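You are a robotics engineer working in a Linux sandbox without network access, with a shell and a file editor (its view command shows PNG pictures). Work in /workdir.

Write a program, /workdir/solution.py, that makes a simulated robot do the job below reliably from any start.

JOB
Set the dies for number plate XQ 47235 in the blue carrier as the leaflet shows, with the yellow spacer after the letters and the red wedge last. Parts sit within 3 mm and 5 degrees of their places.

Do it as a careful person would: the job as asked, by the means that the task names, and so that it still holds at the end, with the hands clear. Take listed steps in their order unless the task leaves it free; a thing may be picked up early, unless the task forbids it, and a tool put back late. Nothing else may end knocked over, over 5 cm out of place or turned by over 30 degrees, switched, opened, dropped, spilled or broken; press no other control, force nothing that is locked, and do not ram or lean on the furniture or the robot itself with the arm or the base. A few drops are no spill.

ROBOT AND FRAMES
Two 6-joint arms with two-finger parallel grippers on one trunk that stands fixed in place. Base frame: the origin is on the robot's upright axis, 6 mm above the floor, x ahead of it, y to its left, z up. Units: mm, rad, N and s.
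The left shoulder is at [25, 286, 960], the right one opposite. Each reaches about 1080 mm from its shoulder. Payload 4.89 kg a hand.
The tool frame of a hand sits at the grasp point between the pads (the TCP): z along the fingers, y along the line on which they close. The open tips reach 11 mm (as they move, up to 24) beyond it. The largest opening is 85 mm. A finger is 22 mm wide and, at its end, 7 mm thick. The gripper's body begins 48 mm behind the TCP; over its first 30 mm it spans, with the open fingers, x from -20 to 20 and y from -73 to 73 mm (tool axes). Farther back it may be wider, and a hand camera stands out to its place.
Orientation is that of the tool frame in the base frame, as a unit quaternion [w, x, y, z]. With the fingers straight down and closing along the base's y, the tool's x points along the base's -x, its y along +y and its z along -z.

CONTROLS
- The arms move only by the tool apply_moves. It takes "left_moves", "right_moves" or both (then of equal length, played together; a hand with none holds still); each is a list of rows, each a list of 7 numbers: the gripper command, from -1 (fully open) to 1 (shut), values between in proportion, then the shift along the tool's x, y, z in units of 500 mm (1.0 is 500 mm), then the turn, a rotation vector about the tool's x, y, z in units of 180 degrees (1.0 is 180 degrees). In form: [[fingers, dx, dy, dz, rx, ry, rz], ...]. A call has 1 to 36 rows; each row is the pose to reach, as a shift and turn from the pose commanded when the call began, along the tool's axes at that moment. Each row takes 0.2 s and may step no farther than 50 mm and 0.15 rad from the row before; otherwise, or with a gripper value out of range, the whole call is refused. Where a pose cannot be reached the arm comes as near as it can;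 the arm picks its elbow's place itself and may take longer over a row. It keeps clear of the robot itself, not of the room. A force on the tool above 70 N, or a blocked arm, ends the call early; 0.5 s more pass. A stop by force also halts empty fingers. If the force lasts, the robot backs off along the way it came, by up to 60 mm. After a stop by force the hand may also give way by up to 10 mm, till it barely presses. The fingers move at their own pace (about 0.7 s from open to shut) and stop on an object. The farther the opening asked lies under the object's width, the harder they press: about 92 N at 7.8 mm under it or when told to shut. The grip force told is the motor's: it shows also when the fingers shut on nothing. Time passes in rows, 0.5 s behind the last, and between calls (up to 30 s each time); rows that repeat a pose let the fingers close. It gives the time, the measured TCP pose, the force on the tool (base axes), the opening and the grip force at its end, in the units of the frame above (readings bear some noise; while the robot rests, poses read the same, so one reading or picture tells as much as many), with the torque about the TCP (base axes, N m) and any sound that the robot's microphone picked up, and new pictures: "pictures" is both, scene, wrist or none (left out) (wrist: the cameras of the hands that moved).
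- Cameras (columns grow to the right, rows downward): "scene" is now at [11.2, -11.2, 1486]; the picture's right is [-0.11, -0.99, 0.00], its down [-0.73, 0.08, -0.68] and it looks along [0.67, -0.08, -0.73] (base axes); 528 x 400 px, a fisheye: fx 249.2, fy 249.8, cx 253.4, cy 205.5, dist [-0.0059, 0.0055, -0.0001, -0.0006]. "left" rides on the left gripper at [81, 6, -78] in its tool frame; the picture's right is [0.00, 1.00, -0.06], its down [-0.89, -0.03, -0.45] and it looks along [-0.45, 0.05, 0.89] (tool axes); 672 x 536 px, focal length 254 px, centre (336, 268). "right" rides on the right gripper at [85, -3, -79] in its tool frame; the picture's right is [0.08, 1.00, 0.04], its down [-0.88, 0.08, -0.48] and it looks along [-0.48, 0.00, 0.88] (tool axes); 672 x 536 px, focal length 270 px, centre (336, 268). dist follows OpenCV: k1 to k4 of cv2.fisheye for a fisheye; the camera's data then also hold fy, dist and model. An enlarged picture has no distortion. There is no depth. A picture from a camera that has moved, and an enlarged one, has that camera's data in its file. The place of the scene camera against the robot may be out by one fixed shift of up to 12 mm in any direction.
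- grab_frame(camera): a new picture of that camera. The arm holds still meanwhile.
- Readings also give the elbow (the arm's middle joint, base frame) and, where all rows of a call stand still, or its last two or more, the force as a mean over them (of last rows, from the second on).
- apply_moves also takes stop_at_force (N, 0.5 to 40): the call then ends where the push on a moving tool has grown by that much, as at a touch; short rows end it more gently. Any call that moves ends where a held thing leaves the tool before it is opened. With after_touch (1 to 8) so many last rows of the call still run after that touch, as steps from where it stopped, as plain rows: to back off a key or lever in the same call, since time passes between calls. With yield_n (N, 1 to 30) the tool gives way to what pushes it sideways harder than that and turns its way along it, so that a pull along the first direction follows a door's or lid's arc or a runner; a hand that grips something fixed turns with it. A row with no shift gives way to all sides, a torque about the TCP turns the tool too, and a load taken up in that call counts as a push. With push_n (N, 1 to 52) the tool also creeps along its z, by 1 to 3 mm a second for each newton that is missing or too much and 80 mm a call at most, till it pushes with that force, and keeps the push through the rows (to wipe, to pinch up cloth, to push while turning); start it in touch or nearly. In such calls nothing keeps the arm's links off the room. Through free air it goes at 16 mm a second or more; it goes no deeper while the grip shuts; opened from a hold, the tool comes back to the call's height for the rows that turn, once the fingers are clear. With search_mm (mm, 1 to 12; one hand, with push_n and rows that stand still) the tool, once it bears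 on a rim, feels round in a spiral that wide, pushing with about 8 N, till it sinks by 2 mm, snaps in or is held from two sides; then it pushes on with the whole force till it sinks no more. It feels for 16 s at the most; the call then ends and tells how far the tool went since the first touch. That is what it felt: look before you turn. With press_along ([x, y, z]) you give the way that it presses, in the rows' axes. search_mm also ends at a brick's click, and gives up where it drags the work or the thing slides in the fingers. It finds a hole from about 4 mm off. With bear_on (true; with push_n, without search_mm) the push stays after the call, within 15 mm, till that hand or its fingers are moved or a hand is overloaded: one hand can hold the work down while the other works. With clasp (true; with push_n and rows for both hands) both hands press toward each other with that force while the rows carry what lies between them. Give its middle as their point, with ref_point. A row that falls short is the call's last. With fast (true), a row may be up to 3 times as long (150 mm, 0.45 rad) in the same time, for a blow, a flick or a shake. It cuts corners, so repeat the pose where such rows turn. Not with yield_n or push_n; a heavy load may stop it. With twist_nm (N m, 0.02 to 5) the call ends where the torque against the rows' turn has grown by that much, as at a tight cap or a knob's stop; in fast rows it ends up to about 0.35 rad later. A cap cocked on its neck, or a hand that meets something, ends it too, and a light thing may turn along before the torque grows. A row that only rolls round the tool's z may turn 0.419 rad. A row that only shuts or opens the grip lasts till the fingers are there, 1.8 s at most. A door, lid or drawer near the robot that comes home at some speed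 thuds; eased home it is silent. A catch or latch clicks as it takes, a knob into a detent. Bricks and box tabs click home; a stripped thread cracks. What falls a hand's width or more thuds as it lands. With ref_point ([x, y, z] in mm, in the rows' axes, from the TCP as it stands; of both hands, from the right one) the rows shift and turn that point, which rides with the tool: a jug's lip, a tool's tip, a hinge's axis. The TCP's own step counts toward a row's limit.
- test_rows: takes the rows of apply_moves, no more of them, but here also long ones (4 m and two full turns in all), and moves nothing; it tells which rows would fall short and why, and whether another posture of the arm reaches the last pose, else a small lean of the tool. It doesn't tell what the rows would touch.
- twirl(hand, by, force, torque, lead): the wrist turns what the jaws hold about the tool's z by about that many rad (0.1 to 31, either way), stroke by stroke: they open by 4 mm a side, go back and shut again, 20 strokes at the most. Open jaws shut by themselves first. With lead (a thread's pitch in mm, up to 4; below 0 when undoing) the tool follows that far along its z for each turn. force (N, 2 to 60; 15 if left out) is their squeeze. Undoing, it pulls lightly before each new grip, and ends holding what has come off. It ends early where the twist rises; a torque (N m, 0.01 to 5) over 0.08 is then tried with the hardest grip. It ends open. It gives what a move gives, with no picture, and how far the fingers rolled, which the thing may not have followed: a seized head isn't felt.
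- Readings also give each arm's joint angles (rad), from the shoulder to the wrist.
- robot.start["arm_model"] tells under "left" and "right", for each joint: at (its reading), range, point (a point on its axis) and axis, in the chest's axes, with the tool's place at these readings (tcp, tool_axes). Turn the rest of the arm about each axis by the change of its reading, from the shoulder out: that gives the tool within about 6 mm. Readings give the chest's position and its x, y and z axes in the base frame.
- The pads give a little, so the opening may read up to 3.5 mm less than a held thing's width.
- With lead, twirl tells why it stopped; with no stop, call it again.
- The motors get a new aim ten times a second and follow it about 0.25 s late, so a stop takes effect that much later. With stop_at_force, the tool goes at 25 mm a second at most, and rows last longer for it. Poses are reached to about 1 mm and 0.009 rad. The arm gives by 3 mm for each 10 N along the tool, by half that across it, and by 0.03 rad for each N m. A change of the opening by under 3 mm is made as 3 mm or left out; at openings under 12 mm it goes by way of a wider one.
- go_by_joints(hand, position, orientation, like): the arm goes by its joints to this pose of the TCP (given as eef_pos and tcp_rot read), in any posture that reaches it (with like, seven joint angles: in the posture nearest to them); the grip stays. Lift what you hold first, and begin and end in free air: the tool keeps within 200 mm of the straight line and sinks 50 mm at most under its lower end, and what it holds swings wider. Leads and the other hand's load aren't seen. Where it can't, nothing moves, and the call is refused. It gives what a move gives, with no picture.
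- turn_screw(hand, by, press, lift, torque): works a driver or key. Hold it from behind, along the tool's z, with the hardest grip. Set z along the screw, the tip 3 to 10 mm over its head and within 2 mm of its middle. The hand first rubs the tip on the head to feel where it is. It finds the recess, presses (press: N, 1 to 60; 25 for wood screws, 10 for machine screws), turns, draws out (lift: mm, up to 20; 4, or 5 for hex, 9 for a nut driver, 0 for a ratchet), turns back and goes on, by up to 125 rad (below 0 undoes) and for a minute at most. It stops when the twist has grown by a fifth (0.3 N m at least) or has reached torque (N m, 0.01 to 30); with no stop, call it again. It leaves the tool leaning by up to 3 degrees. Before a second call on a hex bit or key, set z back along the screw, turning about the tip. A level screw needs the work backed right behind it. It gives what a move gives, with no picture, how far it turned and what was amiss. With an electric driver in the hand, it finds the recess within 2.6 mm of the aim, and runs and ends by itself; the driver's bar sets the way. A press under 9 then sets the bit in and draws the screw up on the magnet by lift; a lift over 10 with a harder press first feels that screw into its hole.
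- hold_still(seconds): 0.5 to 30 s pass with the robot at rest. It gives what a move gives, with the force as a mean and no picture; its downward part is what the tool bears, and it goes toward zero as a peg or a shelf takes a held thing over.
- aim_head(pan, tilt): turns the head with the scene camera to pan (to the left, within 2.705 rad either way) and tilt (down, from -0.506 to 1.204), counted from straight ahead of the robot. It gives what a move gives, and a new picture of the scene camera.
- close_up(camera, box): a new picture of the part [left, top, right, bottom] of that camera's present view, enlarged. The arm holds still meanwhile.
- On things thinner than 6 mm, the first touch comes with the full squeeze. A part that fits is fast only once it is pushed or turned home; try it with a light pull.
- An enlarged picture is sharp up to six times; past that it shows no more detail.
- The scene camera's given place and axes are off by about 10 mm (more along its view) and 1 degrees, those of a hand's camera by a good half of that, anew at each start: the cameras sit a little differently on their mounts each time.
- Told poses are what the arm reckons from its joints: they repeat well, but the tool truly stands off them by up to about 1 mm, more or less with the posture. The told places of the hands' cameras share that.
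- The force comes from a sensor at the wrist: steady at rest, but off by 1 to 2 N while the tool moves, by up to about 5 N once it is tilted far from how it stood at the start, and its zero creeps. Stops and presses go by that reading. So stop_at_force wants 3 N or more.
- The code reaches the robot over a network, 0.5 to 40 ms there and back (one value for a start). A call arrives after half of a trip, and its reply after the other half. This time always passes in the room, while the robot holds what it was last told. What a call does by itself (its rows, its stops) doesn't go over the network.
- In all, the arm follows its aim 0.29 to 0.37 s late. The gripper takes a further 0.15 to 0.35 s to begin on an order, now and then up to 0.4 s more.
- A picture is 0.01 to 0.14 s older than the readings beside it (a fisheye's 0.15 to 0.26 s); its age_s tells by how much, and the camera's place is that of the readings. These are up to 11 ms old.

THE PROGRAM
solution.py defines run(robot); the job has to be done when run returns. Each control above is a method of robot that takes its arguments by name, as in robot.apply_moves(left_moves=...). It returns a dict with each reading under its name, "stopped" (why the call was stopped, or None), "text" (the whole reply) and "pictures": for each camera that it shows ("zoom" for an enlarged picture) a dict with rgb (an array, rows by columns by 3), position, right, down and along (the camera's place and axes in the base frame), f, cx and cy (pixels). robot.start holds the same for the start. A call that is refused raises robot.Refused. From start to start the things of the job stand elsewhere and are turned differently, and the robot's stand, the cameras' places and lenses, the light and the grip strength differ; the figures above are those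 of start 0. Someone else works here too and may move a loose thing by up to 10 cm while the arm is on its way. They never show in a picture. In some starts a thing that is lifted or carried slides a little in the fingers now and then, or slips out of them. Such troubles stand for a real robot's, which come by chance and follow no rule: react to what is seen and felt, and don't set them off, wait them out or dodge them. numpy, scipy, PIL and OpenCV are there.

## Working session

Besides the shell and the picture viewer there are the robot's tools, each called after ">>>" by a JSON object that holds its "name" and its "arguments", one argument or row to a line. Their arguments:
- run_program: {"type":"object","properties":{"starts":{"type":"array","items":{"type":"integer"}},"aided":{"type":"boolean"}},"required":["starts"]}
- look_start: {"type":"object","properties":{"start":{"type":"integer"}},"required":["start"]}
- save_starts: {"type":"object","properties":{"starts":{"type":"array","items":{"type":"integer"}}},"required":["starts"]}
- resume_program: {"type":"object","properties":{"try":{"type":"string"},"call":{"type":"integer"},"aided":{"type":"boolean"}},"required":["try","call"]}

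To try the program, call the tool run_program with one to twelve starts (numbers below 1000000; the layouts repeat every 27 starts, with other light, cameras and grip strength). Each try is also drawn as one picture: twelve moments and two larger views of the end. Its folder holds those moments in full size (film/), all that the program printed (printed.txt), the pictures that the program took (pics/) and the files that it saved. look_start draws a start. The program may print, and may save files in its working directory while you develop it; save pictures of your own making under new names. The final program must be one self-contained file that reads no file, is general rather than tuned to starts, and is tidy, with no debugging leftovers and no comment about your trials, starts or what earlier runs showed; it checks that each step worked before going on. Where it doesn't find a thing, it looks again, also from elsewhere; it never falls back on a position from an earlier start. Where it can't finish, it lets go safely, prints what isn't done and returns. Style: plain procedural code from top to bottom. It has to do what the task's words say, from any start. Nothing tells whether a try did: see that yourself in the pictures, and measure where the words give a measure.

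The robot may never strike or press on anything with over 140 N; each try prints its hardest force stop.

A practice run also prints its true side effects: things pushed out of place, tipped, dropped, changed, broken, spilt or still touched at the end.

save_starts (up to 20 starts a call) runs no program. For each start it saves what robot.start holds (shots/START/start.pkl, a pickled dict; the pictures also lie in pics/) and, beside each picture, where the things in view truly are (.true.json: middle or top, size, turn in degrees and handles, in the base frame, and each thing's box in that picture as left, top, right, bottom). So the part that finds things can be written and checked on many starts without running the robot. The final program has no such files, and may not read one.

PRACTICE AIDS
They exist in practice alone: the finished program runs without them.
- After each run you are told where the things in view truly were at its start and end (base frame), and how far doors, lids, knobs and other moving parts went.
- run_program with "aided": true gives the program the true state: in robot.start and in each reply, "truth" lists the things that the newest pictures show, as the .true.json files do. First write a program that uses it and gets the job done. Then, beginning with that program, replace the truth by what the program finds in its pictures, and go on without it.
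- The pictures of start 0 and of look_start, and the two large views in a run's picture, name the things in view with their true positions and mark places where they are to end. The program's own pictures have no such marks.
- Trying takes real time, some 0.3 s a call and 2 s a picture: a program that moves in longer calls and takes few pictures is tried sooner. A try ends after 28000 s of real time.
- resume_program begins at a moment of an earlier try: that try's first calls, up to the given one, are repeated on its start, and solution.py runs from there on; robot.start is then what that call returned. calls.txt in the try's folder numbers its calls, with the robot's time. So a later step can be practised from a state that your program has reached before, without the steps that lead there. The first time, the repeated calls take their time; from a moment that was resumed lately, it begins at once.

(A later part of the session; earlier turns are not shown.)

```bash
cd /workdir && cat dev/p2.py
```

```text
# ---------------------------------------------------------------- pictures

def camera_pose(picture):
    pose = frame(picture["position"])
    pose[:3, :3] = Rotation.from_matrix(np.column_stack([picture[k] for k in ("right", "down", "along")])).as_matrix()
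    return pose


def make_view(picture, hand, bias):
    told = camera_pose(picture)
    return {"hand": hand, "told": told, "pose": told @ frame(bias[:3], bias[3:]), "f": picture["f"],
            "centre": np.array([picture["cx"], picture["cy"]]), "rgb": np.asarray(picture["rgb"], np.float32)}


def project(view, points):
    seen = local(view["pose"], points)
    return seen[..., :2] / np.maximum(seen[..., 2:], 1) * view["f"] + view["centre"]


def in_picture(view, pixels):
    return ((pixels > 1) & (pixels < np.array(view["rgb"].shape[1::-1]) - 2)).all(-1)


def flatten(view, plane, half, grain):
    """The picture redrawn on a plane at grain mm a pixel (x to the right, y downward), and where it is valid."""
    x, y = np.meshgrid(*[np.arange(-round(h / grain), round(h / grain) + 1) * grain for h in half])
    pixels = project(view, placed(plane, np.dstack([x, y, 0 * x]))).astype(np.float32)
    shrink = grain * view["f"] / local(view["pose"], plane[:3, 3])[2]
    smooth = cv2.GaussianBlur(view["rgb"], (0, 0), max(0.4 * shrink, 0.3))
    return cv2.remap(smooth, pixels, None, cv2.INTER_LINEAR, borderMode=cv2.BORDER_REPLICATE), in_picture(view, pixels)


def flat_point(plane, image, pixel, grain):
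    """Where a pixel (column, row) of a flattened picture lies."""
    return placed(plane, [*((np.array(pixel) - (np.array(image.shape[1::-1]) - 1) / 2) * grain), 0])


def drawn(polygons, shape, grain, yaw=0.0, shift=(0, 0)):
    """Polygons (mm) filled with 1 on a ground of 0, laid out like a flattened picture."""
    fine = np.zeros((shape[0] * 4, shape[1] * 4), np.uint8)
    turn, middle = level((0, 0, 0), yaw)[:2, :2], (np.array(fine.shape[::-1]) - 1) / 2
    cv2.fillPoly(fine, [np.int32(np.round(((p @ turn.T + shift) / grain * 4 + middle) * 16)) for p in polygons], 255,
                 shift=4)
    return cv2.resize(fine, shape[1::-1], interpolation=cv2.INTER_AREA).astype(np.float32) / 255


def redness(rgb):
    red, green, blue = np.moveaxis(rgb, -1, 0)
    return np.clip((red - green - 1.5 * np.maximum(green - blue, 0)) / (red + 30), 0, 0.35)


def correlation(first, second):
    first, second = first - first.mean(), second - second.mean()
    return (first * second).sum() / np.sqrt((first ** 2).sum() * (second ** 2).sum() + 1e-9)


# ---------------------------------------------------------------- fitting a shape to a picture

def edges(name, eye):
    """A thing's edges as the eye sees them: points, normals, and +1 or -1 where it gets lighter or darker."""
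    if name == "carrier":
        points, normals = along(rectangle(RIM), 2)
        wall = ((eye - points) * normals).sum(1) / eye[2] * POCKET_DEPTH
        distinct = (wall < 0.3) | (wall > 2.5)      # a wall that shows narrowly blurs with its top edge
        return points[distinct], normals[distinct], -np.ones(distinct.sum())
    if name in PLAIN:
        points, normals = along(rectangle(np.subtract(PLAIN[name][0], 0.2)), 1)
        return points, normals, -np.ones(len(points))
    if name == "wedge":
        shadows = wedge_shadows(eye)
        points, normals = map(np.vstack, zip(*[along(shadow, 1) for shadow in shadows]))
        outer = np.array([all(cv2.pointPolygonTest(np.float32(shadow[:, :2]), tuple(beside[:2]), False) < 0
                              for shadow in shadows) for beside in points + 0.5 * normals])
        points[:, :2] += (eye[:2] - points[:, :2]) * points[:, 2:] / eye[2]
        top, outward = along(rectangle((WIDTH / 2, LENGTH / 2)), 1.5)
        shaded = ((eye - top) * outward).sum(1) > 0.17 * eye[2]     # a side shows below these, darker than the top
        points, normals = np.vstack([points[outer], top[shaded]]), np.vstack([normals[outer], outward[shaded]])
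        return points, normals, -np.ones(len(points))
    points, normals = map(np.vstack, zip(*[along(loop, 1.2) for loop in outlines(name)]))
    if name != "spacer":
        points[((eye - points) * normals).sum(1) < 0, 2] = RELIEF
    face, outward = along(rectangle(FACE), 1.5)
    return np.vstack([points, face]), np.vstack([normals, outward]), np.r_[np.ones(len(points)), -np.ones(len(face))]


def trace(view, name, pose, size, span, boxes=()):
    """Look for each visible edge point within span mm of where the pose puts it."""
    eye = view["pose"][:3, 3]
    points, normals, polarity = edges(name, local(pose, eye) / size)
    world, outward = placed(pose, points * size), normals @ pose[:3, :3].T
    pixels = project(view, world)
    tangent = project(view, world + np.cross(outward, pose[:3, 2])) - pixels
    across = tangent[:, ::-1] * (1, -1) / (np.linalg.norm(tangent, axis=1, keepdims=True) + 1e-9)
    across *= np.sign(((project(view, world + outward) - pixels) * across).sum(1, keepdims=True))
    zoom = view["f"] / np.maximum(local(view["pose"], world)[:, 2], 1)
    steps = np.linspace(-span, span, 41)
    rays = pixels[:, None] + (steps * zoom[:, None])[..., None] * across[:, None]
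    visible = in_picture(view, rays).all(1) & ~hidden(world, eye, boxes)
    blur = max(1.5, 0.6 / np.median(zoom) / (steps[1] - steps[0]))
    red, green, blue = cv2.split(cv2.remap(view["rgb"], np.float32(rays), None, cv2.INTER_LINEAR))
    profiles = {"carrier": 1.5 * red - blue, "wedge": red - green}.get(name, green)
    contrast = gaussian_filter1d(profiles, blur, axis=1, order=1) * blur * 2.5 * polarity[:, None]
    peak = contrast[:, 1:-1].argmax(1) + 1
    before, best, after = (contrast[np.arange(len(peak)), peak + k] for k in (-1, 0, 1))
    found = visible & (best > 12) & (best >= np.maximum(before, after))
    where = steps[peak] + (steps[1] - steps[0]) * 0.5 * (before - after) / np.minimum(before - 2 * best + after, -1e-6)
    return {"points": points[found], "pixels": (pixels + (where * zoom)[:, None] * across)[found],
            "across": (across / zoom[:, None])[found], "bloom": (polarity / zoom)[found], "visible": visible.sum()}


def misfit(view, match, pose, size):
    """How far (mm) each traced edge point lies from where the pose puts it."""
    return ((project(view, placed(pose, match["points"] * size)) - match["pixels"]) * match["across"]).sum(1)


def softened(misfits, scale):
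    """Residuals whose squares grow only slowly beyond the scale, so that stray edges count for little."""
    return np.sign(misfits) * scale * np.sqrt(np.log1p((misfits / scale) ** 2))


def support(view, match, pose, size):
    """The share of the visible edge points that were found where the pose puts them."""
    tolerance = np.maximum(0.6 * np.linalg.norm(match["across"], axis=1), 0.45)
    return (np.abs(misfit(view, match, pose, size)) < tolerance).sum() / max(match["visible"], 1)


def fit(view, name, guess, size, slack, boxes=(), spans=(3, 1.5, 0.9)):
    """The pose near the guess that suits the picture best, and its support. Light may bloom over the edges."""
    def changed(values):
        return guess @ frame(*np.split(values[:6] * slack, 2))

    def residuals(values, match, span):
        misfits = misfit(view, match, changed(values), size) + 0.2 * values[6] * match["bloom"]
        return np.r_[softened(misfits, span / 5), 0.3 * values]

    change = np.zeros(7)
    for span in spans:
        match = trace(view, name, changed(change), size, span, boxes)
        if len(match["points"]) < 25:
            return guess, 0.0
        change = least_squares(residuals, change, max_nfev=12, args=(match, span)).x
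    return changed(change), support(view, match, changed(change), size)


def unshaded(image, valid):
    """The valid pixels, less the smooth fall of light across them."""
    y, x = np.array(np.nonzero(valid)) / len(valid)
    shading = np.column_stack([x ** 0, x, y, x * x, x * y, y * y])
    return image[valid] - shading @ np.linalg.lstsq(shading, image[valid], rcond=None)[0]


def likeness(view, name, pose, size):
    """The correlation of the picture with what the part would look like at this pose."""
    eye = local(pose, view["pose"][:3, 3])
    if name == "wedge":
        flat, valid = flatten(view, pose, (45, 55), 0.7)
        shape = np.maximum(*[drawn([shadow[:, :2] * size], valid.shape, 0.7) for shadow in wedge_shadows(eye / size)])
        valid &= cv2.dilate(shape, np.ones((15, 15))) > 0
        return correlation(redness(flat)[valid], shape[valid]) if valid.sum() > 3000 else 0.0
    flat, valid = flatten(view, pose, np.multiply(FACE, size) - 1, 0.5)
    heights = [0] if name == "spacer" else [0, RELIEF * size / 2, RELIEF * size]
    marks = [loop * size for loop in outlines(name)]
    dark = np.max([drawn(marks, valid.shape, 0.5, shift=-eye[:2] / eye[2] * h) for h in heights], axis=0)
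    seen, dark = (cv2.GaussianBlur(image, (0, 0), 1.2) for image in (flat[..., 1], dark))
    return correlation(unshaded(seen, valid), -unshaded(dark, valid)) if valid.mean() > 0.8 else 0.0


def best_fit(view, name, guesses, size, slack, boxes=()):
    """Fit a part from each guess until one is beyond doubt; a later guess has to do clearly better.

    Gives the pose and its merit, which is 1 at the most.
    """
    best, bar = (guesses[0], 0.0), 0.0
    for guess in guesses:
        pose, share = fit(view, name, guess, size, slack, boxes)
        merit = min(likeness(view, name, pose, size), share + 0.3)
        if merit + 0.3 * share > bar:
            best, bar = (pose, merit), merit + 0.3 * share + 0.02
        if merit > 0.85 and share > 0.8:
            break
    return best


# ---------------------------------------------------------------- finding things in a picture

def spot_carrier(view, plane, half, yaws, scales, size):
    """Search a level plane for the white rim. Gives the pose at which a rim of this size would look like that."""
    grain = 2.0
    flat, valid = flatten(view, plane, half, grain)
    ridges = np.minimum(cv2.morphologyEx(flat[..., 0], cv2.MORPH_TOPHAT, np.ones((9, 9))), 70) * valid
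    best = (-np.inf,)
    for yaw, scale in product(yaws, scales):
        reach = np.abs(rectangle(RIM) @ level((0, 0, 0), yaw)[:2, :2].T).max(0) * scale + 12
        shape = tuple(2 * np.int32(reach[::-1] / grain) + 1)
        ring = drawn([rectangle(RIM) * scale, rectangle(POCKET) * scale], shape, grain, yaw)
        pattern = cv2.GaussianBlur(ring, (0, 0), 0.7) - cv2.GaussianBlur(ring, (0, 0), 3.5)
        _, score, _, corner = cv2.minMaxLoc(cv2.matchTemplate(ridges, pattern / ring.sum(), cv2.TM_CCORR))
        if score > best[0]:
            best = (score, np.add(corner, np.array(shape[::-1]) // 2), yaw, scale)
    _, pixel, yaw, scale = best
    eye = view["pose"][:3, 3]
    return level(eye + (flat_point(plane, flat, pixel, grain) - eye) * size / scale, yaw_of(plane) + yaw)


def spot_signs(view, plane, half, size):
    """Search a level plane for dies and the spacer. Gives the likeliest places of each, as (name, guesses)."""
    grain, shape = 1.3, (49, 49)
    flat, valid = flatten(view, plane, np.add(half, 32), grain)
    grey = cv2.GaussianBlur(flat[..., 1], (0, 0), 0.7) - 128
    marks = {name: [loop * size for loop in outlines(name)] for name in (*SIGNS, "spacer")}
    scores, turns = ({name: np.zeros(np.subtract(grey.shape, 48), np.float32) for name in marks} for _ in range(2))
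    for yaw in np.radians(np.arange(0, 360, 8)):
        face = drawn([rectangle(FACE) * size * 0.92], shape, grain, yaw)
        total, squares = (cv2.matchTemplate(image, face, cv2.TM_CCORR) for image in (grey, grey ** 2))
        spread = np.sqrt(np.maximum(squares - total ** 2 / face.sum(), 0) + 30 * face.sum())
        for name, loops in marks.items():
            light = -cv2.GaussianBlur(drawn(loops, shape, grain, yaw), (0, 0), 0.9)
            light -= (light * face).sum() / face.sum()
            score = cv2.matchTemplate(grey, light * face / np.sqrt((light ** 2 * face).sum()), cv2.TM_CCORR) / spread
            turns[name][score > scores[name]] = yaw
            scores[name] = np.maximum(scores[name], score * valid[24:-24, 24:-24])
    spots = []
    for name, _ in product(marks, range(3)):
        _, score, _, pixel = cv2.minMaxLoc(scores[name])
        cv2.circle(scores[name], pixel, int(20 / grain), 0, -1)
        if score > 0.45:
            yaw = yaw_of(plane) + turns[name][pixel[::-1]]
            spots.append((name, [level(flat_point(plane, scores[name], pixel, grain), yaw)]))
    return spots


def spot_wedge(view, plane, half, size):
    """Search a level plane for red patches of the wedge's size. Gives them as spot_signs does."""
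    flat, valid = flatten(view, plane, np.add(half, 40), 1.0)
    red = redness(flat) * valid
    _, _, stats, middles = cv2.connectedComponentsWithStats(np.uint8(red > 0.2))
    spots = []
    for area, middle in zip(stats[1:, cv2.CC_STAT_AREA], middles[1:]):
        if 1000 < area < 6000:
            poses = [level(flat_point(plane, flat, middle, 1.0), yaw) for yaw in np.radians(np.arange(0, 180, 10))]
            spots.append(("wedge", sorted(poses, key=lambda pose: -likeness(view, "wedge", pose, size))[:4]))
    return spots


def fit_lying(view, name, guesses, size, boxes=()):
    """As best_fit, for a part that lies free: it is taken as level unless it clearly slopes."""
    pose, merit = best_fit(view, name, guesses, size, LOOSE, boxes)
    if merit > 0.6 and slope_of(pose) < np.linalg.norm(local(view["pose"], pose[:3, 3])) / 2300:
        return best_fit(view, name, [levelled(pose)], size, LEVEL, boxes)
    return pose, merit


def find_parts(view, plane, half, size):
    """The parts that lie face up, by name. Of two readings of one spot the better counts.

    The plane is that of the parts' tops in the pan. What seems to be sunk in the bench is nearer than it looks.
    """
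    spots = spot_signs(view, plane, half, size) + spot_wedge(view, plane, half, size)
    fits = [(name, *fit_lying(view, name, guesses, size)) for name, guesses in spots]
    found = {}
    for name, pose, merit in sorted(fits, key=lambda result: -result[2]):
        alone = all(np.linalg.norm(other[:2, 3] - pose[:2, 3]) > 18 for other in found.values())
        height, ray = pose[2, 3] - plane[2, 3], view["pose"][:3, 3] - pose[:3, 3]
        if merit > 0.87 and alone and -35 < height < 50:
            found.setdefault(name, frame(ray / ray[2] * max(-PAN_FLOOR - height, 0)) @ pose)
    return found


# ---------------------------------------------------------------- finding a part that has tumbled

def edge_maps(view, layers, half, bins):
    """For each direction in which the picture may get darker: where on each layer it does so, at 2 mm a cell."""
    maps = []
    for layer in layers:
        flat, valid = flatten(view, layer, (half, half), 1.0)
        grey = cv2.GaussianBlur(flat[..., 1], (0, 0), 0.7)
        strength, angle = cv2.cartToPolar(-cv2.Sobel(grey, -1, 1, 0), -cv2.Sobel(grey, -1, 0, 1))
        strength, angle = np.uint8(np.minimum(strength / 8, 15) * valid), np.int16(angle / (2 * np.pi) * bins)
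        maps.append([cv2.dilate(strength * ((angle - k + 2) % bins < 4), np.ones((3, 3)))[::2, ::2]
                     for k in range(bins)])
    return np.stack(maps, axis=1)


def spot_faces(views, plane, size, boxes):
    """Search the free space over a plane for a light face that all views show. Gives (name, pose), the best first."""
    half, margin, bins, cell = 136, np.array([18, 18, 12]), 32, np.array([2.0, 2.0, 3.0])
    heights = np.arange(-50, 80, cell[2])
    maps = [edge_maps(view, [raised(plane, height) for height in heights], half, bins) for view in views]
    eyes = [local(plane, view["pose"][:3, 3]) for view in views]
    sides = np.arange(-half, half + 1, cell[0])[margin[0]:-margin[0]]
    middles = np.stack(np.meshgrid(heights[margin[2]:-margin[2]], sides, sides, indexing="ij")[::-1], axis=-1)
    free = np.all([(np.abs(local(np.linalg.inv(plane) @ pose, middles)) > reach + 6).any(-1)
                   for pose, reach in boxes], axis=0)
    leans = [(x, y, 0) for x, y in product(np.arange(-3, 4) * 0.27, repeat=2) if np.hypot(x, y) < 0.87]
    spots = []
    for (name, (reach, _)), lean, yaw in product(PLAIN.items(), leans, np.arange(16) * np.pi / 16):
        face = frame(turn=lean) @ level((0, 0, reach[2] * size), yaw)
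        outline = placed(face, np.c_[rectangle(reach) * size, np.zeros(4)])
        score = np.zeros(free.shape, np.uint16)
        for start, side in zip(outline, np.roll(outline, -1, axis=0) - outline):
            seen = [side - eye * side[2] / eye[2] for eye in eyes]
            evidence = sum(layers[round(np.arctan2(-x, y) / (2 * np.pi) * bins)]
                           for layers, (x, y, _) in zip(maps, seen))
            for share in (0.12, 0.37, 0.63, 0.88):
                x, y, z = np.int32(np.round((start + side * share) / cell)) + margin
                score += evidence[z:z + len(free), y:y + len(sides), x:x + len(sides)]
        best = np.unravel_index((score * free).argmax(), free.shape)
        spots.append((int(score[best]), name, plane @ frame(middles[best]) @ face))
    return [spot[1:] for spot in sorted(spots, key=lambda spot: -spot[0])]


def fit_face(views, name, pose, size, boxes):
    """The pose of a plain face that suits all views best, and the share of its edges that were found there."""
    def residuals(values, matches, span):
        trial = pose @ frame(values[:3], values[3:] / 20)
        misfits = [misfit(view, match, trial, size) for view, match in zip(views, matches)]
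        return np.r_[softened(np.concatenate(misfits), span / 3), 0.1 * values]

    for span in (3.5, 2, 1.2):
        matches = [trace(view, name, pose, size, span, boxes) for view in views]
        change = least_squares(residuals, np.zeros(6), max_nfev=10, args=(matches, span)).x
        pose = pose @ frame(change[:3], change[3:] / 20)
    return pose, np.mean([len(match["points"]) for match in matches]) / len(edges(name, None)[0])


def plain(view, pose, half):
    """Whether a face shows no sign."""
    flat, valid = flatten(view, pose, np.subtract(half[:2], 2.5), 0.7)
    return valid.all() and unshaded(flat[..., 1], valid).std() < 0.06 * flat[..., 1].mean()


def find_tumbled_die(views, plane, size, boxes):
    """The pose of a die or spacer that lies anyhow among the boxes, but for the side that its sign is on; or None."""
    spots = spot_faces(views, plane, size, boxes)[:25]
    fits = [(name, *fit_face(views, name, face, size, boxes)) for name, face in spots]
    for name, face, share in sorted(fits, key=lambda result: -result[2]):
        reach, turn = PLAIN[name]
        if slope_of(face) < 0.1:
            face = levelled(face)
        pose = turned(face @ frame((0, 0, (HEIGHT / 2 - reach[2]) * size)), turn, size)
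        if share > 0.72 and clearance(part_boxes("spacer", pose, size), boxes) > -8:
            return pose
    return None


def find_tumbled_wedge(views, plane, size):
    """The pose at which the wedge just fills its red patch in all views, or None."""
    normals, distances = [], []
    for view in views:
        flat, valid = flatten(view, plane, (150, 150), 0.5)
        red = np.uint8((redness(flat) > 0.28) & valid)
        patches = cv2.findContours(red, cv2.RETR_EXTERNAL, cv2.CHAIN_APPROX_SIMPLE)[0]
        patches = [patch for patch in patches if cv2.contourArea(patch) > 2000]
        if not patches:
            return None
        eye = view["pose"][:3, 3]
        hull = np.array([flat_point(plane, flat, pixel, 0.5) for pixel in max(patches, key=cv2.contourArea)[:, 0]])
        for angle in np.arange(36) * np.pi / 18:
            extreme = hull[(hull @ (np.cos(angle), np.sin(angle), 0)).argmax()]
            normal = np.cross((-np.sin(angle), np.cos(angle), 0), eye - extreme)
            normals.append(normal / np.linalg.norm(normal))
            distances.append(normals[-1] @ eye)
    normals, points = np.array(normals), np.vstack(wedge_corners()) * size
    solver = np.linalg.pinv(normals)

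    def gaps(pose):
        return distances - (normals @ placed(pose, points).T).max(1)

    def centred(turn):
        return np.r_[solver @ gaps(frame(turn=turn)), turn]

    def residuals(values):
        return softened(gaps(frame(values[:3], values[3:])), 1.0)

    guesses = sorted(map(centred, Rotation.random(3000, random_state=0).as_rotvec()),
                     key=lambda values: np.linalg.norm(residuals(values)))
    results = [least_squares(residuals, guess, x_scale="jac") for guess in guesses[:20]]
    best = min(results, key=lambda result: result.cost)
    return frame(best.x[:3], best.x[3:]) if np.median(np.abs(best.fun)) < 0.7 else None
```

```bash
cd /workdir && cat dev/p3.py
```

```text
# ---------------------------------------------------------------- the arms

def tool_pose(job, hand):
    w, x, y, z = job["reading"][hand + "_tcp_rot"]
    return frame(job["reading"][hand + "_eef_pos"], Rotation.from_quat((x, y, z, w)).as_rotvec())


def posture(job, hand, pose):
    """For a pose of the tool: the reach that the arm has to spare, the arm's heading and the wrist's roll."""
    fingers = pose[:3, 2]
    wrist = pose[:3, 3] - TOOL * fingers - job["shoulder"][hand]
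    heading = np.arctan2(wrist[1], wrist[0]) + SIDE[hand] * np.arcsin(min(WRIST_OFFSET / np.hypot(*wrist[:2]), 1))
    across = np.array([-np.sin(heading), np.cos(heading), 0])
    link = np.cross(fingers, across)
    link /= np.linalg.norm(link)
    stretch = np.linalg.norm(np.cross(wrist - WRIST_LINK * link, across))
    return ARM - stretch, heading, np.arctan2(np.cross(pose[:3, 0], link) @ fingers, -link @ pose[:3, 0])


def reachable(job, hand, pose):
    spare, _, roll = posture(job, hand, pose)
    return 12 < spare < 550 and abs(roll) < MAX_ROLL


def posed(attitude):
    """The tool's pose for x, y, z, yaw, and the fingers' lean along the two yawed axes."""
    x, y, z, yaw, forward, sideways = attitude
    return level((x, y, z), yaw) @ frame(turn=(sideways, -forward, 0)) @ DOWN


def attitude_of(job, hand, pose):
    """The inverse of posed, with the yaw on the turn that the wrist can take."""
    x, y, z, w = Rotation.from_matrix((pose @ DOWN)[:3, :3]).as_quat()
    _, heading, roll = posture(job, hand, pose)
    yaw = heading - roll + wrapped(2 * np.arctan2(z, w) - heading + roll)
    lean = offset(level(pose[:3, 3], yaw), pose @ DOWN)[1]
    return np.r_[pose[:3, 3], yaw, -lean[1], lean[0]]


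def drawn_in(job, hand, pose, spare):
    """The pose, shifted towards the shoulder as far as it takes for the arm to have this much reach to spare."""
    for _ in range(2):
        left_over, heading, _ = posture(job, hand, pose)
        pose = frame(np.array([np.cos(heading), np.sin(heading), 0]) * min(left_over - spare, 0)) @ pose
    return pose


def path(job, hand, origin, goal, step):
    """Poses that lead the tool to the goal: straight, except where the arm would come near its full stretch."""
    start, end = (attitude_of(job, hand, pose) for pose in (origin, goal))
    first, last = (min(posture(job, hand, pose)[0], 20) for pose in (origin, goal))
    way = end - start
    count = int(np.ceil(max(np.linalg.norm(way[:3]) / step, (abs(way[3]) + np.linalg.norm(way[4:])) / 0.14, 1)))
    while True:
        poses = [drawn_in(job, hand, posed(start + way * share), first + (last - first) * share)
                 for share in np.linspace(0, 1, count + 1)]
        if np.linalg.norm(np.diff(np.array(poses)[:, :3, 3], axis=0), axis=1).max() < 48:
            return poses[1:]
        count += 1


def play(job, hand, poses, **options):
    """One call of rows through the poses. Tells whether it ran to its end.

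    Rows count from the commanded pose. The robot does not tell it, so it is kept in job["aim"].
    """
    fingers = float(np.clip(1 - 2 * job["opening"][hand] / MAX_OPENING, -1, 1))
    steps = [offset(job["aim"][hand], pose) for pose in poses]
    rows = [[fingers, *(shift / 500).tolist(), *(turn / np.pi).tolist()] for shift, turn in steps]
    job["reading"] = job["robot"].apply_moves(**{hand + "_moves": rows}, **options)
    job["aim"][hand] = tool_pose(job, hand) if job["reading"]["stopped"] else poses[-1]
    return not job["reading"]["stopped"]


def move(job, hand, goal, step=45.0):
    """Drive the tool to the goal through free air, where the measured pose can correct the kept aim."""
    for _ in range(6):
        poses = (path(job, hand, job["aim"][hand], goal, step) + [goal])[:20]
        if not play(job, hand, poses):
            raise Trouble(f"the {hand} hand did not get through: {job['reading']['stopped']}")
        shift, turn = offset(poses[-1], tool_pose(job, hand))
        arrived = np.linalg.norm(shift) < 2.5 and np.linalg.norm(turn) < 0.025
        trust = 0.3 if arrived else 1.0
        job["aim"][hand] = poses[-1] @ frame(trust * shift, trust * turn)
        if arrived and poses[-1] is goal:
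            return
    raise Trouble(f"the {hand} hand does not reach {np.round(goal[:3, 3])}")


def feel(job, hand, goal, force, step=2.5):
    """Drive the tool slowly to the goal, stopping at a touch. Gives the way that is left."""
    poses = path(job, hand, job["aim"][hand], goal, step)
    for first in range(0, len(poses), 30):
        if not play(job, hand, poses[first:first + 30], stop_at_force=force):
            break
    return np.linalg.norm(goal[:3, 3] - tool_pose(job, hand)[:3, 3])


def set_fingers(job, hand, opening):
    job["opening"][hand] = opening
    play(job, hand, [job["aim"][hand]] * 6)


def finger_reach(opening):
    """How far the finger tips reach beyond the TCP; they swing on links."""
    return np.sqrt(57 ** 2 - (opening / 2 - 6) ** 2) - 32.7


def hand_boxes(pose, opening):
    """The fingers, the gripper's body and, last, the camera."""
    tip, inner = finger_reach(opening), opening / 2
    boxes = []
    for half_width, thickness, low, high in ((FINGER_HALF_WIDTH, 7, 8, 0), (FINGER_HALF_WIDTH, 11, 18, 8),
                                             (13.5, 17, 30, 18), (20, 32, 80, 30)):
        boxes += [box(pose @ frame((0, side * (inner + thickness / 2), 0)), (half_width, thickness / 2),
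                      tip - low, tip - high) for side in (1, -1)]
    return boxes + [box(pose, (20, 45), -78, -48), box(pose, (40, 45), -280, -78),
                    box(pose @ frame((80, 0, 0)), (35, 35), -125, -60)]


def rise(job, hand, height):
    """Go straight up till the TCP is at least this high."""
    if job["aim"][hand][2, 3] < height - 3:
        move(job, hand, drawn_in(job, hand, raised(job["aim"][hand], height - job["aim"][hand][2, 3]), 12))


def park(job, hand):
    goal = posed((*(job["shoulder"][hand] + (450, 0, 90)), 0, 0, 0))
    if np.linalg.norm(goal[:3, 3] - job["aim"][hand][:3, 3]) > 10:
        rise(job, hand, job["carrier"][2, 3] + 70)
        move(job, hand, goal)


def take_turn(job, hand):
    """Clear the bench of the other hand, and bring this one above everything that lies there."""
    park(job, "right" if hand == "left" else "left")
    rise(job, hand, job["carrier"][2, 3] + 55)


# ---------------------------------------------------------------- looking

def look(job, hand, points):
    """An enlarged picture by the hand's camera that takes in these points, with what the hand hides of it."""
    first = job["robot"].start["pictures"][hand]
    whole = make_view(first, hand, np.zeros(6))
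    whole["pose"] = tool_pose(job, hand) @ job["mount"][hand] @ frame(*np.split(job["bias"][hand], 2))
    limits = np.array(first["rgb"].shape[1::-1])
    pixels = np.clip(project(whole, points), 0, limits)
    sides = limits * max((np.ptp(pixels, axis=0) / limits).max(), 1 / 6)
    corner = np.clip((pixels.min(0) + pixels.max(0) - sides) / 2, 0, limits - sides)
    reply = job["robot"].close_up(camera=hand, box=[int(v) for v in (*corner, *(corner + sides))])
    view = make_view(reply["pictures"]["zoom"], hand, job["bias"][hand])
    view["hand boxes"] = hand_boxes(tool_pose(job, hand), job["reading"][hand + "_gripper_width"])[:-1]
    return view


def viewpoint(job, hand, target, distance, yaw, lean):
    """A pose from which the camera sees the target past the fingers. The hand leans out as far as it has to."""
    outward = (target - job["shoulder"][hand])[:2]
    sight = job["mount"][hand][:3, 3] + distance * np.array([-np.sin(0.17), 0, np.cos(0.17)])
    for extra in np.arange(0, 0.9, 0.08):
        forward, sideways = lean + extra * outward / np.linalg.norm(outward)
        pose = frame(target, (sideways, -forward, 0)) @ level((0, 0, 0), yaw) @ DOWN @ frame(-sight)
        if reachable(job, hand, pose) and clearance(hand_boxes(pose, MAX_OPENING), obstacles(job)) > 10:
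            return pose
    raise Trouble(f"the {hand} hand cannot look at {np.round(target)}")


def look_at(job, hand, plane, half, distance, yaw=0.0, lean=(0.0, 0.0)):
    """Bring the camera over a rectangle of a level plane and take its picture."""
    take_turn(job, hand)
    move(job, hand, viewpoint(job, hand, plane[:3, 3], distance, yaw_of(plane) + np.pi / 2 + yaw, np.array(lean)))
    return look(job, hand, corners(box(plane, half, 0, 0)))


def nearer_hand(pose):
    return "left" if pose[1, 3] > 0 else "right"


def backdrop(job):
    """The space behind the pan, where the leaflet stands."""
    return box(job["pan"] @ frame((0, job["pan half"][1] + 245, 0)), (job["pan half"][0] - 30, 200), 0, 300)


def obstacles(job, without=None):
    """Boxes for all that is known to lie on the bench."""
    size, carrier, half = job["size"], job["carrier"], job["pan half"]
    boxes = [backdrop(job), box(job["pan"], (900, 400), -50, -PAN_FLOOR), box(job["pan"], half, -PAN_FLOOR, 0),
             *wall_boxes(job["pan"], half - 7, half, 0, PAN_RIM),
             box(carrier, np.multiply(PLATE, size), -CARRIER_HEIGHT * size, -POCKET_DEPTH * size),
             *wall_boxes(carrier, np.multiply(POCKET, size), np.multiply(RIM, size), -POCKET_DEPTH * size, 0)]
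    return boxes + boxes_of_parts(job, without)


def boxes_of_parts(job, without=None):
    return [solid for name, pose in job["parts"].items() if name != without
            for solid in part_boxes(name, pose, job["size"])]


# ---------------------------------------------------------------- finding the carrier, the pan and the parts

def see_carrier(job, view, guess, reach, turn):
    """Find the rim within reach mm and turn rad of the guess. Gives its pose, or None."""
    size, boxes = job["size"], view["hand boxes"]
    spotted = spot_carrier(view, guess, np.add((175, 70), reach) + (0, 150 * np.sin(turn)),
                           np.arange(-turn, turn + 0.01, 0.03), size * np.arange(0.875, 1.13, 0.025), size)
    pose, share = fit(view, "carrier", spotted, size, (5, 5, 10, 0.005, 0.005, 0.1), boxes, (5, 3, 1.5))
    return pose if share > 0.4 else None


def search_carrier(job):
    """Look for the carrier from above, wherever it may stand."""
    for aside in (0, 200, -200, 100, -100):
        plane = job["carrier"] @ frame((aside, 0, 0))
        hand = "left" if aside <= 0 else "right"
        pose = see_carrier(job, look_at(job, hand, plane, (380, 220), 400), plane, (220, 110), 0.6)
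        if pose is not None:
            job["carrier"] = levelled(pose)
            return
    raise Trouble("the carrier is not to be seen")


def true_cameras(job):
    """Solve for the carrier's pose, its size and the errors of the cameras' given places, from views all round.

    Tells whether the views agree.
    """
    views, matches, pose = [], [], job["carrier"]
    for hand, (aside, distance, yaw, lean) in product(SIDE, (
            (0, 380, 0, (0, 0)), (0, 210, 1.5, (0, -0.55)), (-100, 170, 0, (0, 0)),
            (0, 210, 0, (0.55, 0)), (100, 170, 0, (0, 0)), (0, 210, -1.5, (0, 0.55)))):
        views.append(look_at(job, hand, job["carrier"] @ frame((aside, 0, 0)), (180, 60), distance, yaw, lean))
        pose = see_carrier(job, views[-1], levelled(pose), 40, 0.09)
        if pose is None:
            return False
        matches.append(trace(views[-1], "carrier", pose, job["size"], 1.5, views[-1]["hand boxes"]))

    def adopt(values):
        job["carrier"], job["size"] = level(values[:3], values[3]), values[4]
        job["bias"] = dict(zip(SIDE, np.split(values[5:], 2)))
        for view in views:
            view["pose"] = view["told"] @ frame(*np.split(job["bias"][view["hand"]], 2))

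    def residuals(values, scale):
        adopt(values)
        misfits = [misfit(view, match, job["carrier"], job["size"]) for view, match in zip(views, matches)]
        return np.r_[softened(np.concatenate(misfits), scale), values[5:] * np.repeat((0.1, 50, 0.1, 50), 3)]

    before = np.hstack([job["carrier"][:3, 3], yaw_of(job["carrier"]), job["size"], *job["bias"].values()])
    values = before
    for scale, span in ((5, None), (0.7, 2), (0.4, 1.2), (0.4, 1.2)):
        values = least_squares(residuals, values, x_scale="jac", max_nfev=25, args=(scale,)).x
        adopt(values)
        if span:
            matches = [trace(view, "carrier", job["carrier"], job["size"], span, view["hand boxes"]) for view in views]
    shares = [len(match["points"]) / max(match["visible"], 1) for match in matches]
    if min(shares) < 0.4 or np.mean(shares) < 0.75:
        adopt(before)
        return False
    return True


def measure_pan(job, views):
    """The pan is the grey patch round the carrier on the wooden bench."""
    grain, half = 2.0, (560, 240)
    plane = job["carrier"] @ frame((0, 30, PAN_RIM / 2 - CARRIER_HEIGHT * job["size"]))
    warmth, count = 0, 0
    for view in views:
        flat, valid = flatten(view, plane, half, grain)
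        valid &= flat.max(2) > 45
        warmth, count = warmth + valid * (flat[..., 0] - flat[..., 2]) / (flat.sum(2) + 30), count + valid
    warmth = warmth / np.maximum(count, 1)
    grey = np.uint8((count > 0) & (warmth < np.median(warmth[60:-60, 100:-100]) + 0.06))
    grey = cv2.morphologyEx(cv2.medianBlur(grey, 5), cv2.MORPH_OPEN, np.ones((15, 15)))
    labels = cv2.connectedComponents(grey)[1]
    patch = np.uint8(labels == np.bincount(labels[60:-60, 100:-100].ravel())[1:].argmax() + 1)
    cv2.fillPoly(patch, cv2.findContours(patch, cv2.RETR_EXTERNAL, cv2.CHAIN_APPROX_SIMPLE)[0], 1)
    patch = cv2.morphologyEx(patch, cv2.MORPH_OPEN, np.ones((45, 45)))
    middle, sides, angle = cv2.minAreaRect(cv2.findNonZero(patch))
    quarters = round(angle / 90)
    job["pan half"] = (np.roll(sides, quarters) + 1) * grain / 2
    job["pan"] = raised(level(flat_point(plane, patch, middle, grain),
                              yaw_of(plane) + np.radians(angle - 90 * quarters)), -PAN_RIM / 2)


def part_plane(job, position):
    """The level plane of the tops of the parts in the pan, at this position."""
    height = job["carrier"][2, 3] + (HEIGHT - CARRIER_HEIGHT) * job["size"]
    return level((*position[:2], height), yaw_of(job["carrier"]))


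def scan(job, position, half, distance, lean=(0.0, 0.0)):
    """Look at a patch of the bench and note the parts that lie face up in it."""
    plane = part_plane(job, position)
    view = look_at(job, nearer_hand(plane), plane, np.add(half, 20), distance, 0.0, lean)
    for name, pose in find_parts(view, plane, half, job["size"]).items():
        if name not in job["set"]:
            job["parts"][name] = pose
    return view


def survey(job):
    """True up both cameras, and find the carrier, the pan and the parts."""
    for _ in range(4):
        search_carrier(job)
        if true_cameras(job):
            break
    else:
        raise Trouble("the views of the carrier do not agree")
    views = [scan(job, placed(job["carrier"], (u, 35, 0)), (150, 185), 380) for u in (405, 135, -135, -405)]
    measure_pan(job, views)


def find_sign(job, name, pose):
    """A tumbled die can fill its place in four ways. A look at its nearer broad face tells in which, if any."""
    size = job["size"]
    ways = sorted((turned(pose, turn, size) for turn in np.pi * np.eye(4, 3)), key=lambda way: way[:3, 2] @ (1, 0, -2))
    face, normal = ways[0], ways[0][:3, 2]
    view = look_at(job, nearer_hand(face), level(face[:3, 3], yaw_of(job["carrier"])), (50, 50), 230, 0.0,
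                   -0.8 * normal[:2])
    scores = [max(likeness(view, name, way @ frame((x, y, 0)), size) for x, y in product((-1.2, 0, 1.2), repeat=2))
              for way in ways[:2]]
    well_lit = normal[2] > 0.7
    if max(scores) > (0.85 if well_lit else 0.45):
        return ways[np.argmax(scores)]
    return ways[2] if not well_lit or plain(view, face, np.multiply(FACE, size)) else None


def search_part(job, name, hints):
    """Look for a part near each hinted position, then all over the bench: from above first, then from aslant."""
    job["parts"].pop(name, None)
    patches = placed(job["pan"], list(product(range(-450, 451, 180), (-110, 90), (0,))))
    for position in [*hints, *sorted(patches, key=lambda patch: np.linalg.norm(patch - hints[0]))]:
        views = []
        for lean in ((0, 0), (0.55, 0), (0, 0.5), (0, -0.5)):
            views.append(scan(job, position, (130, 130), 300, lean))
            if name in job["parts"]:
                return
        plane = part_plane(job, position)
        if name == "wedge":
            pose = find_tumbled_wedge(views, plane, job["size"])
        else:
            pose = find_tumbled_die(views, plane, job["size"], obstacles(job))
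            pose = None if pose is None else find_sign(job, name, pose)
        if pose is not None:
            job["parts"][name] = pose
            return
    raise Trouble(f"{name} is not to be found")
```

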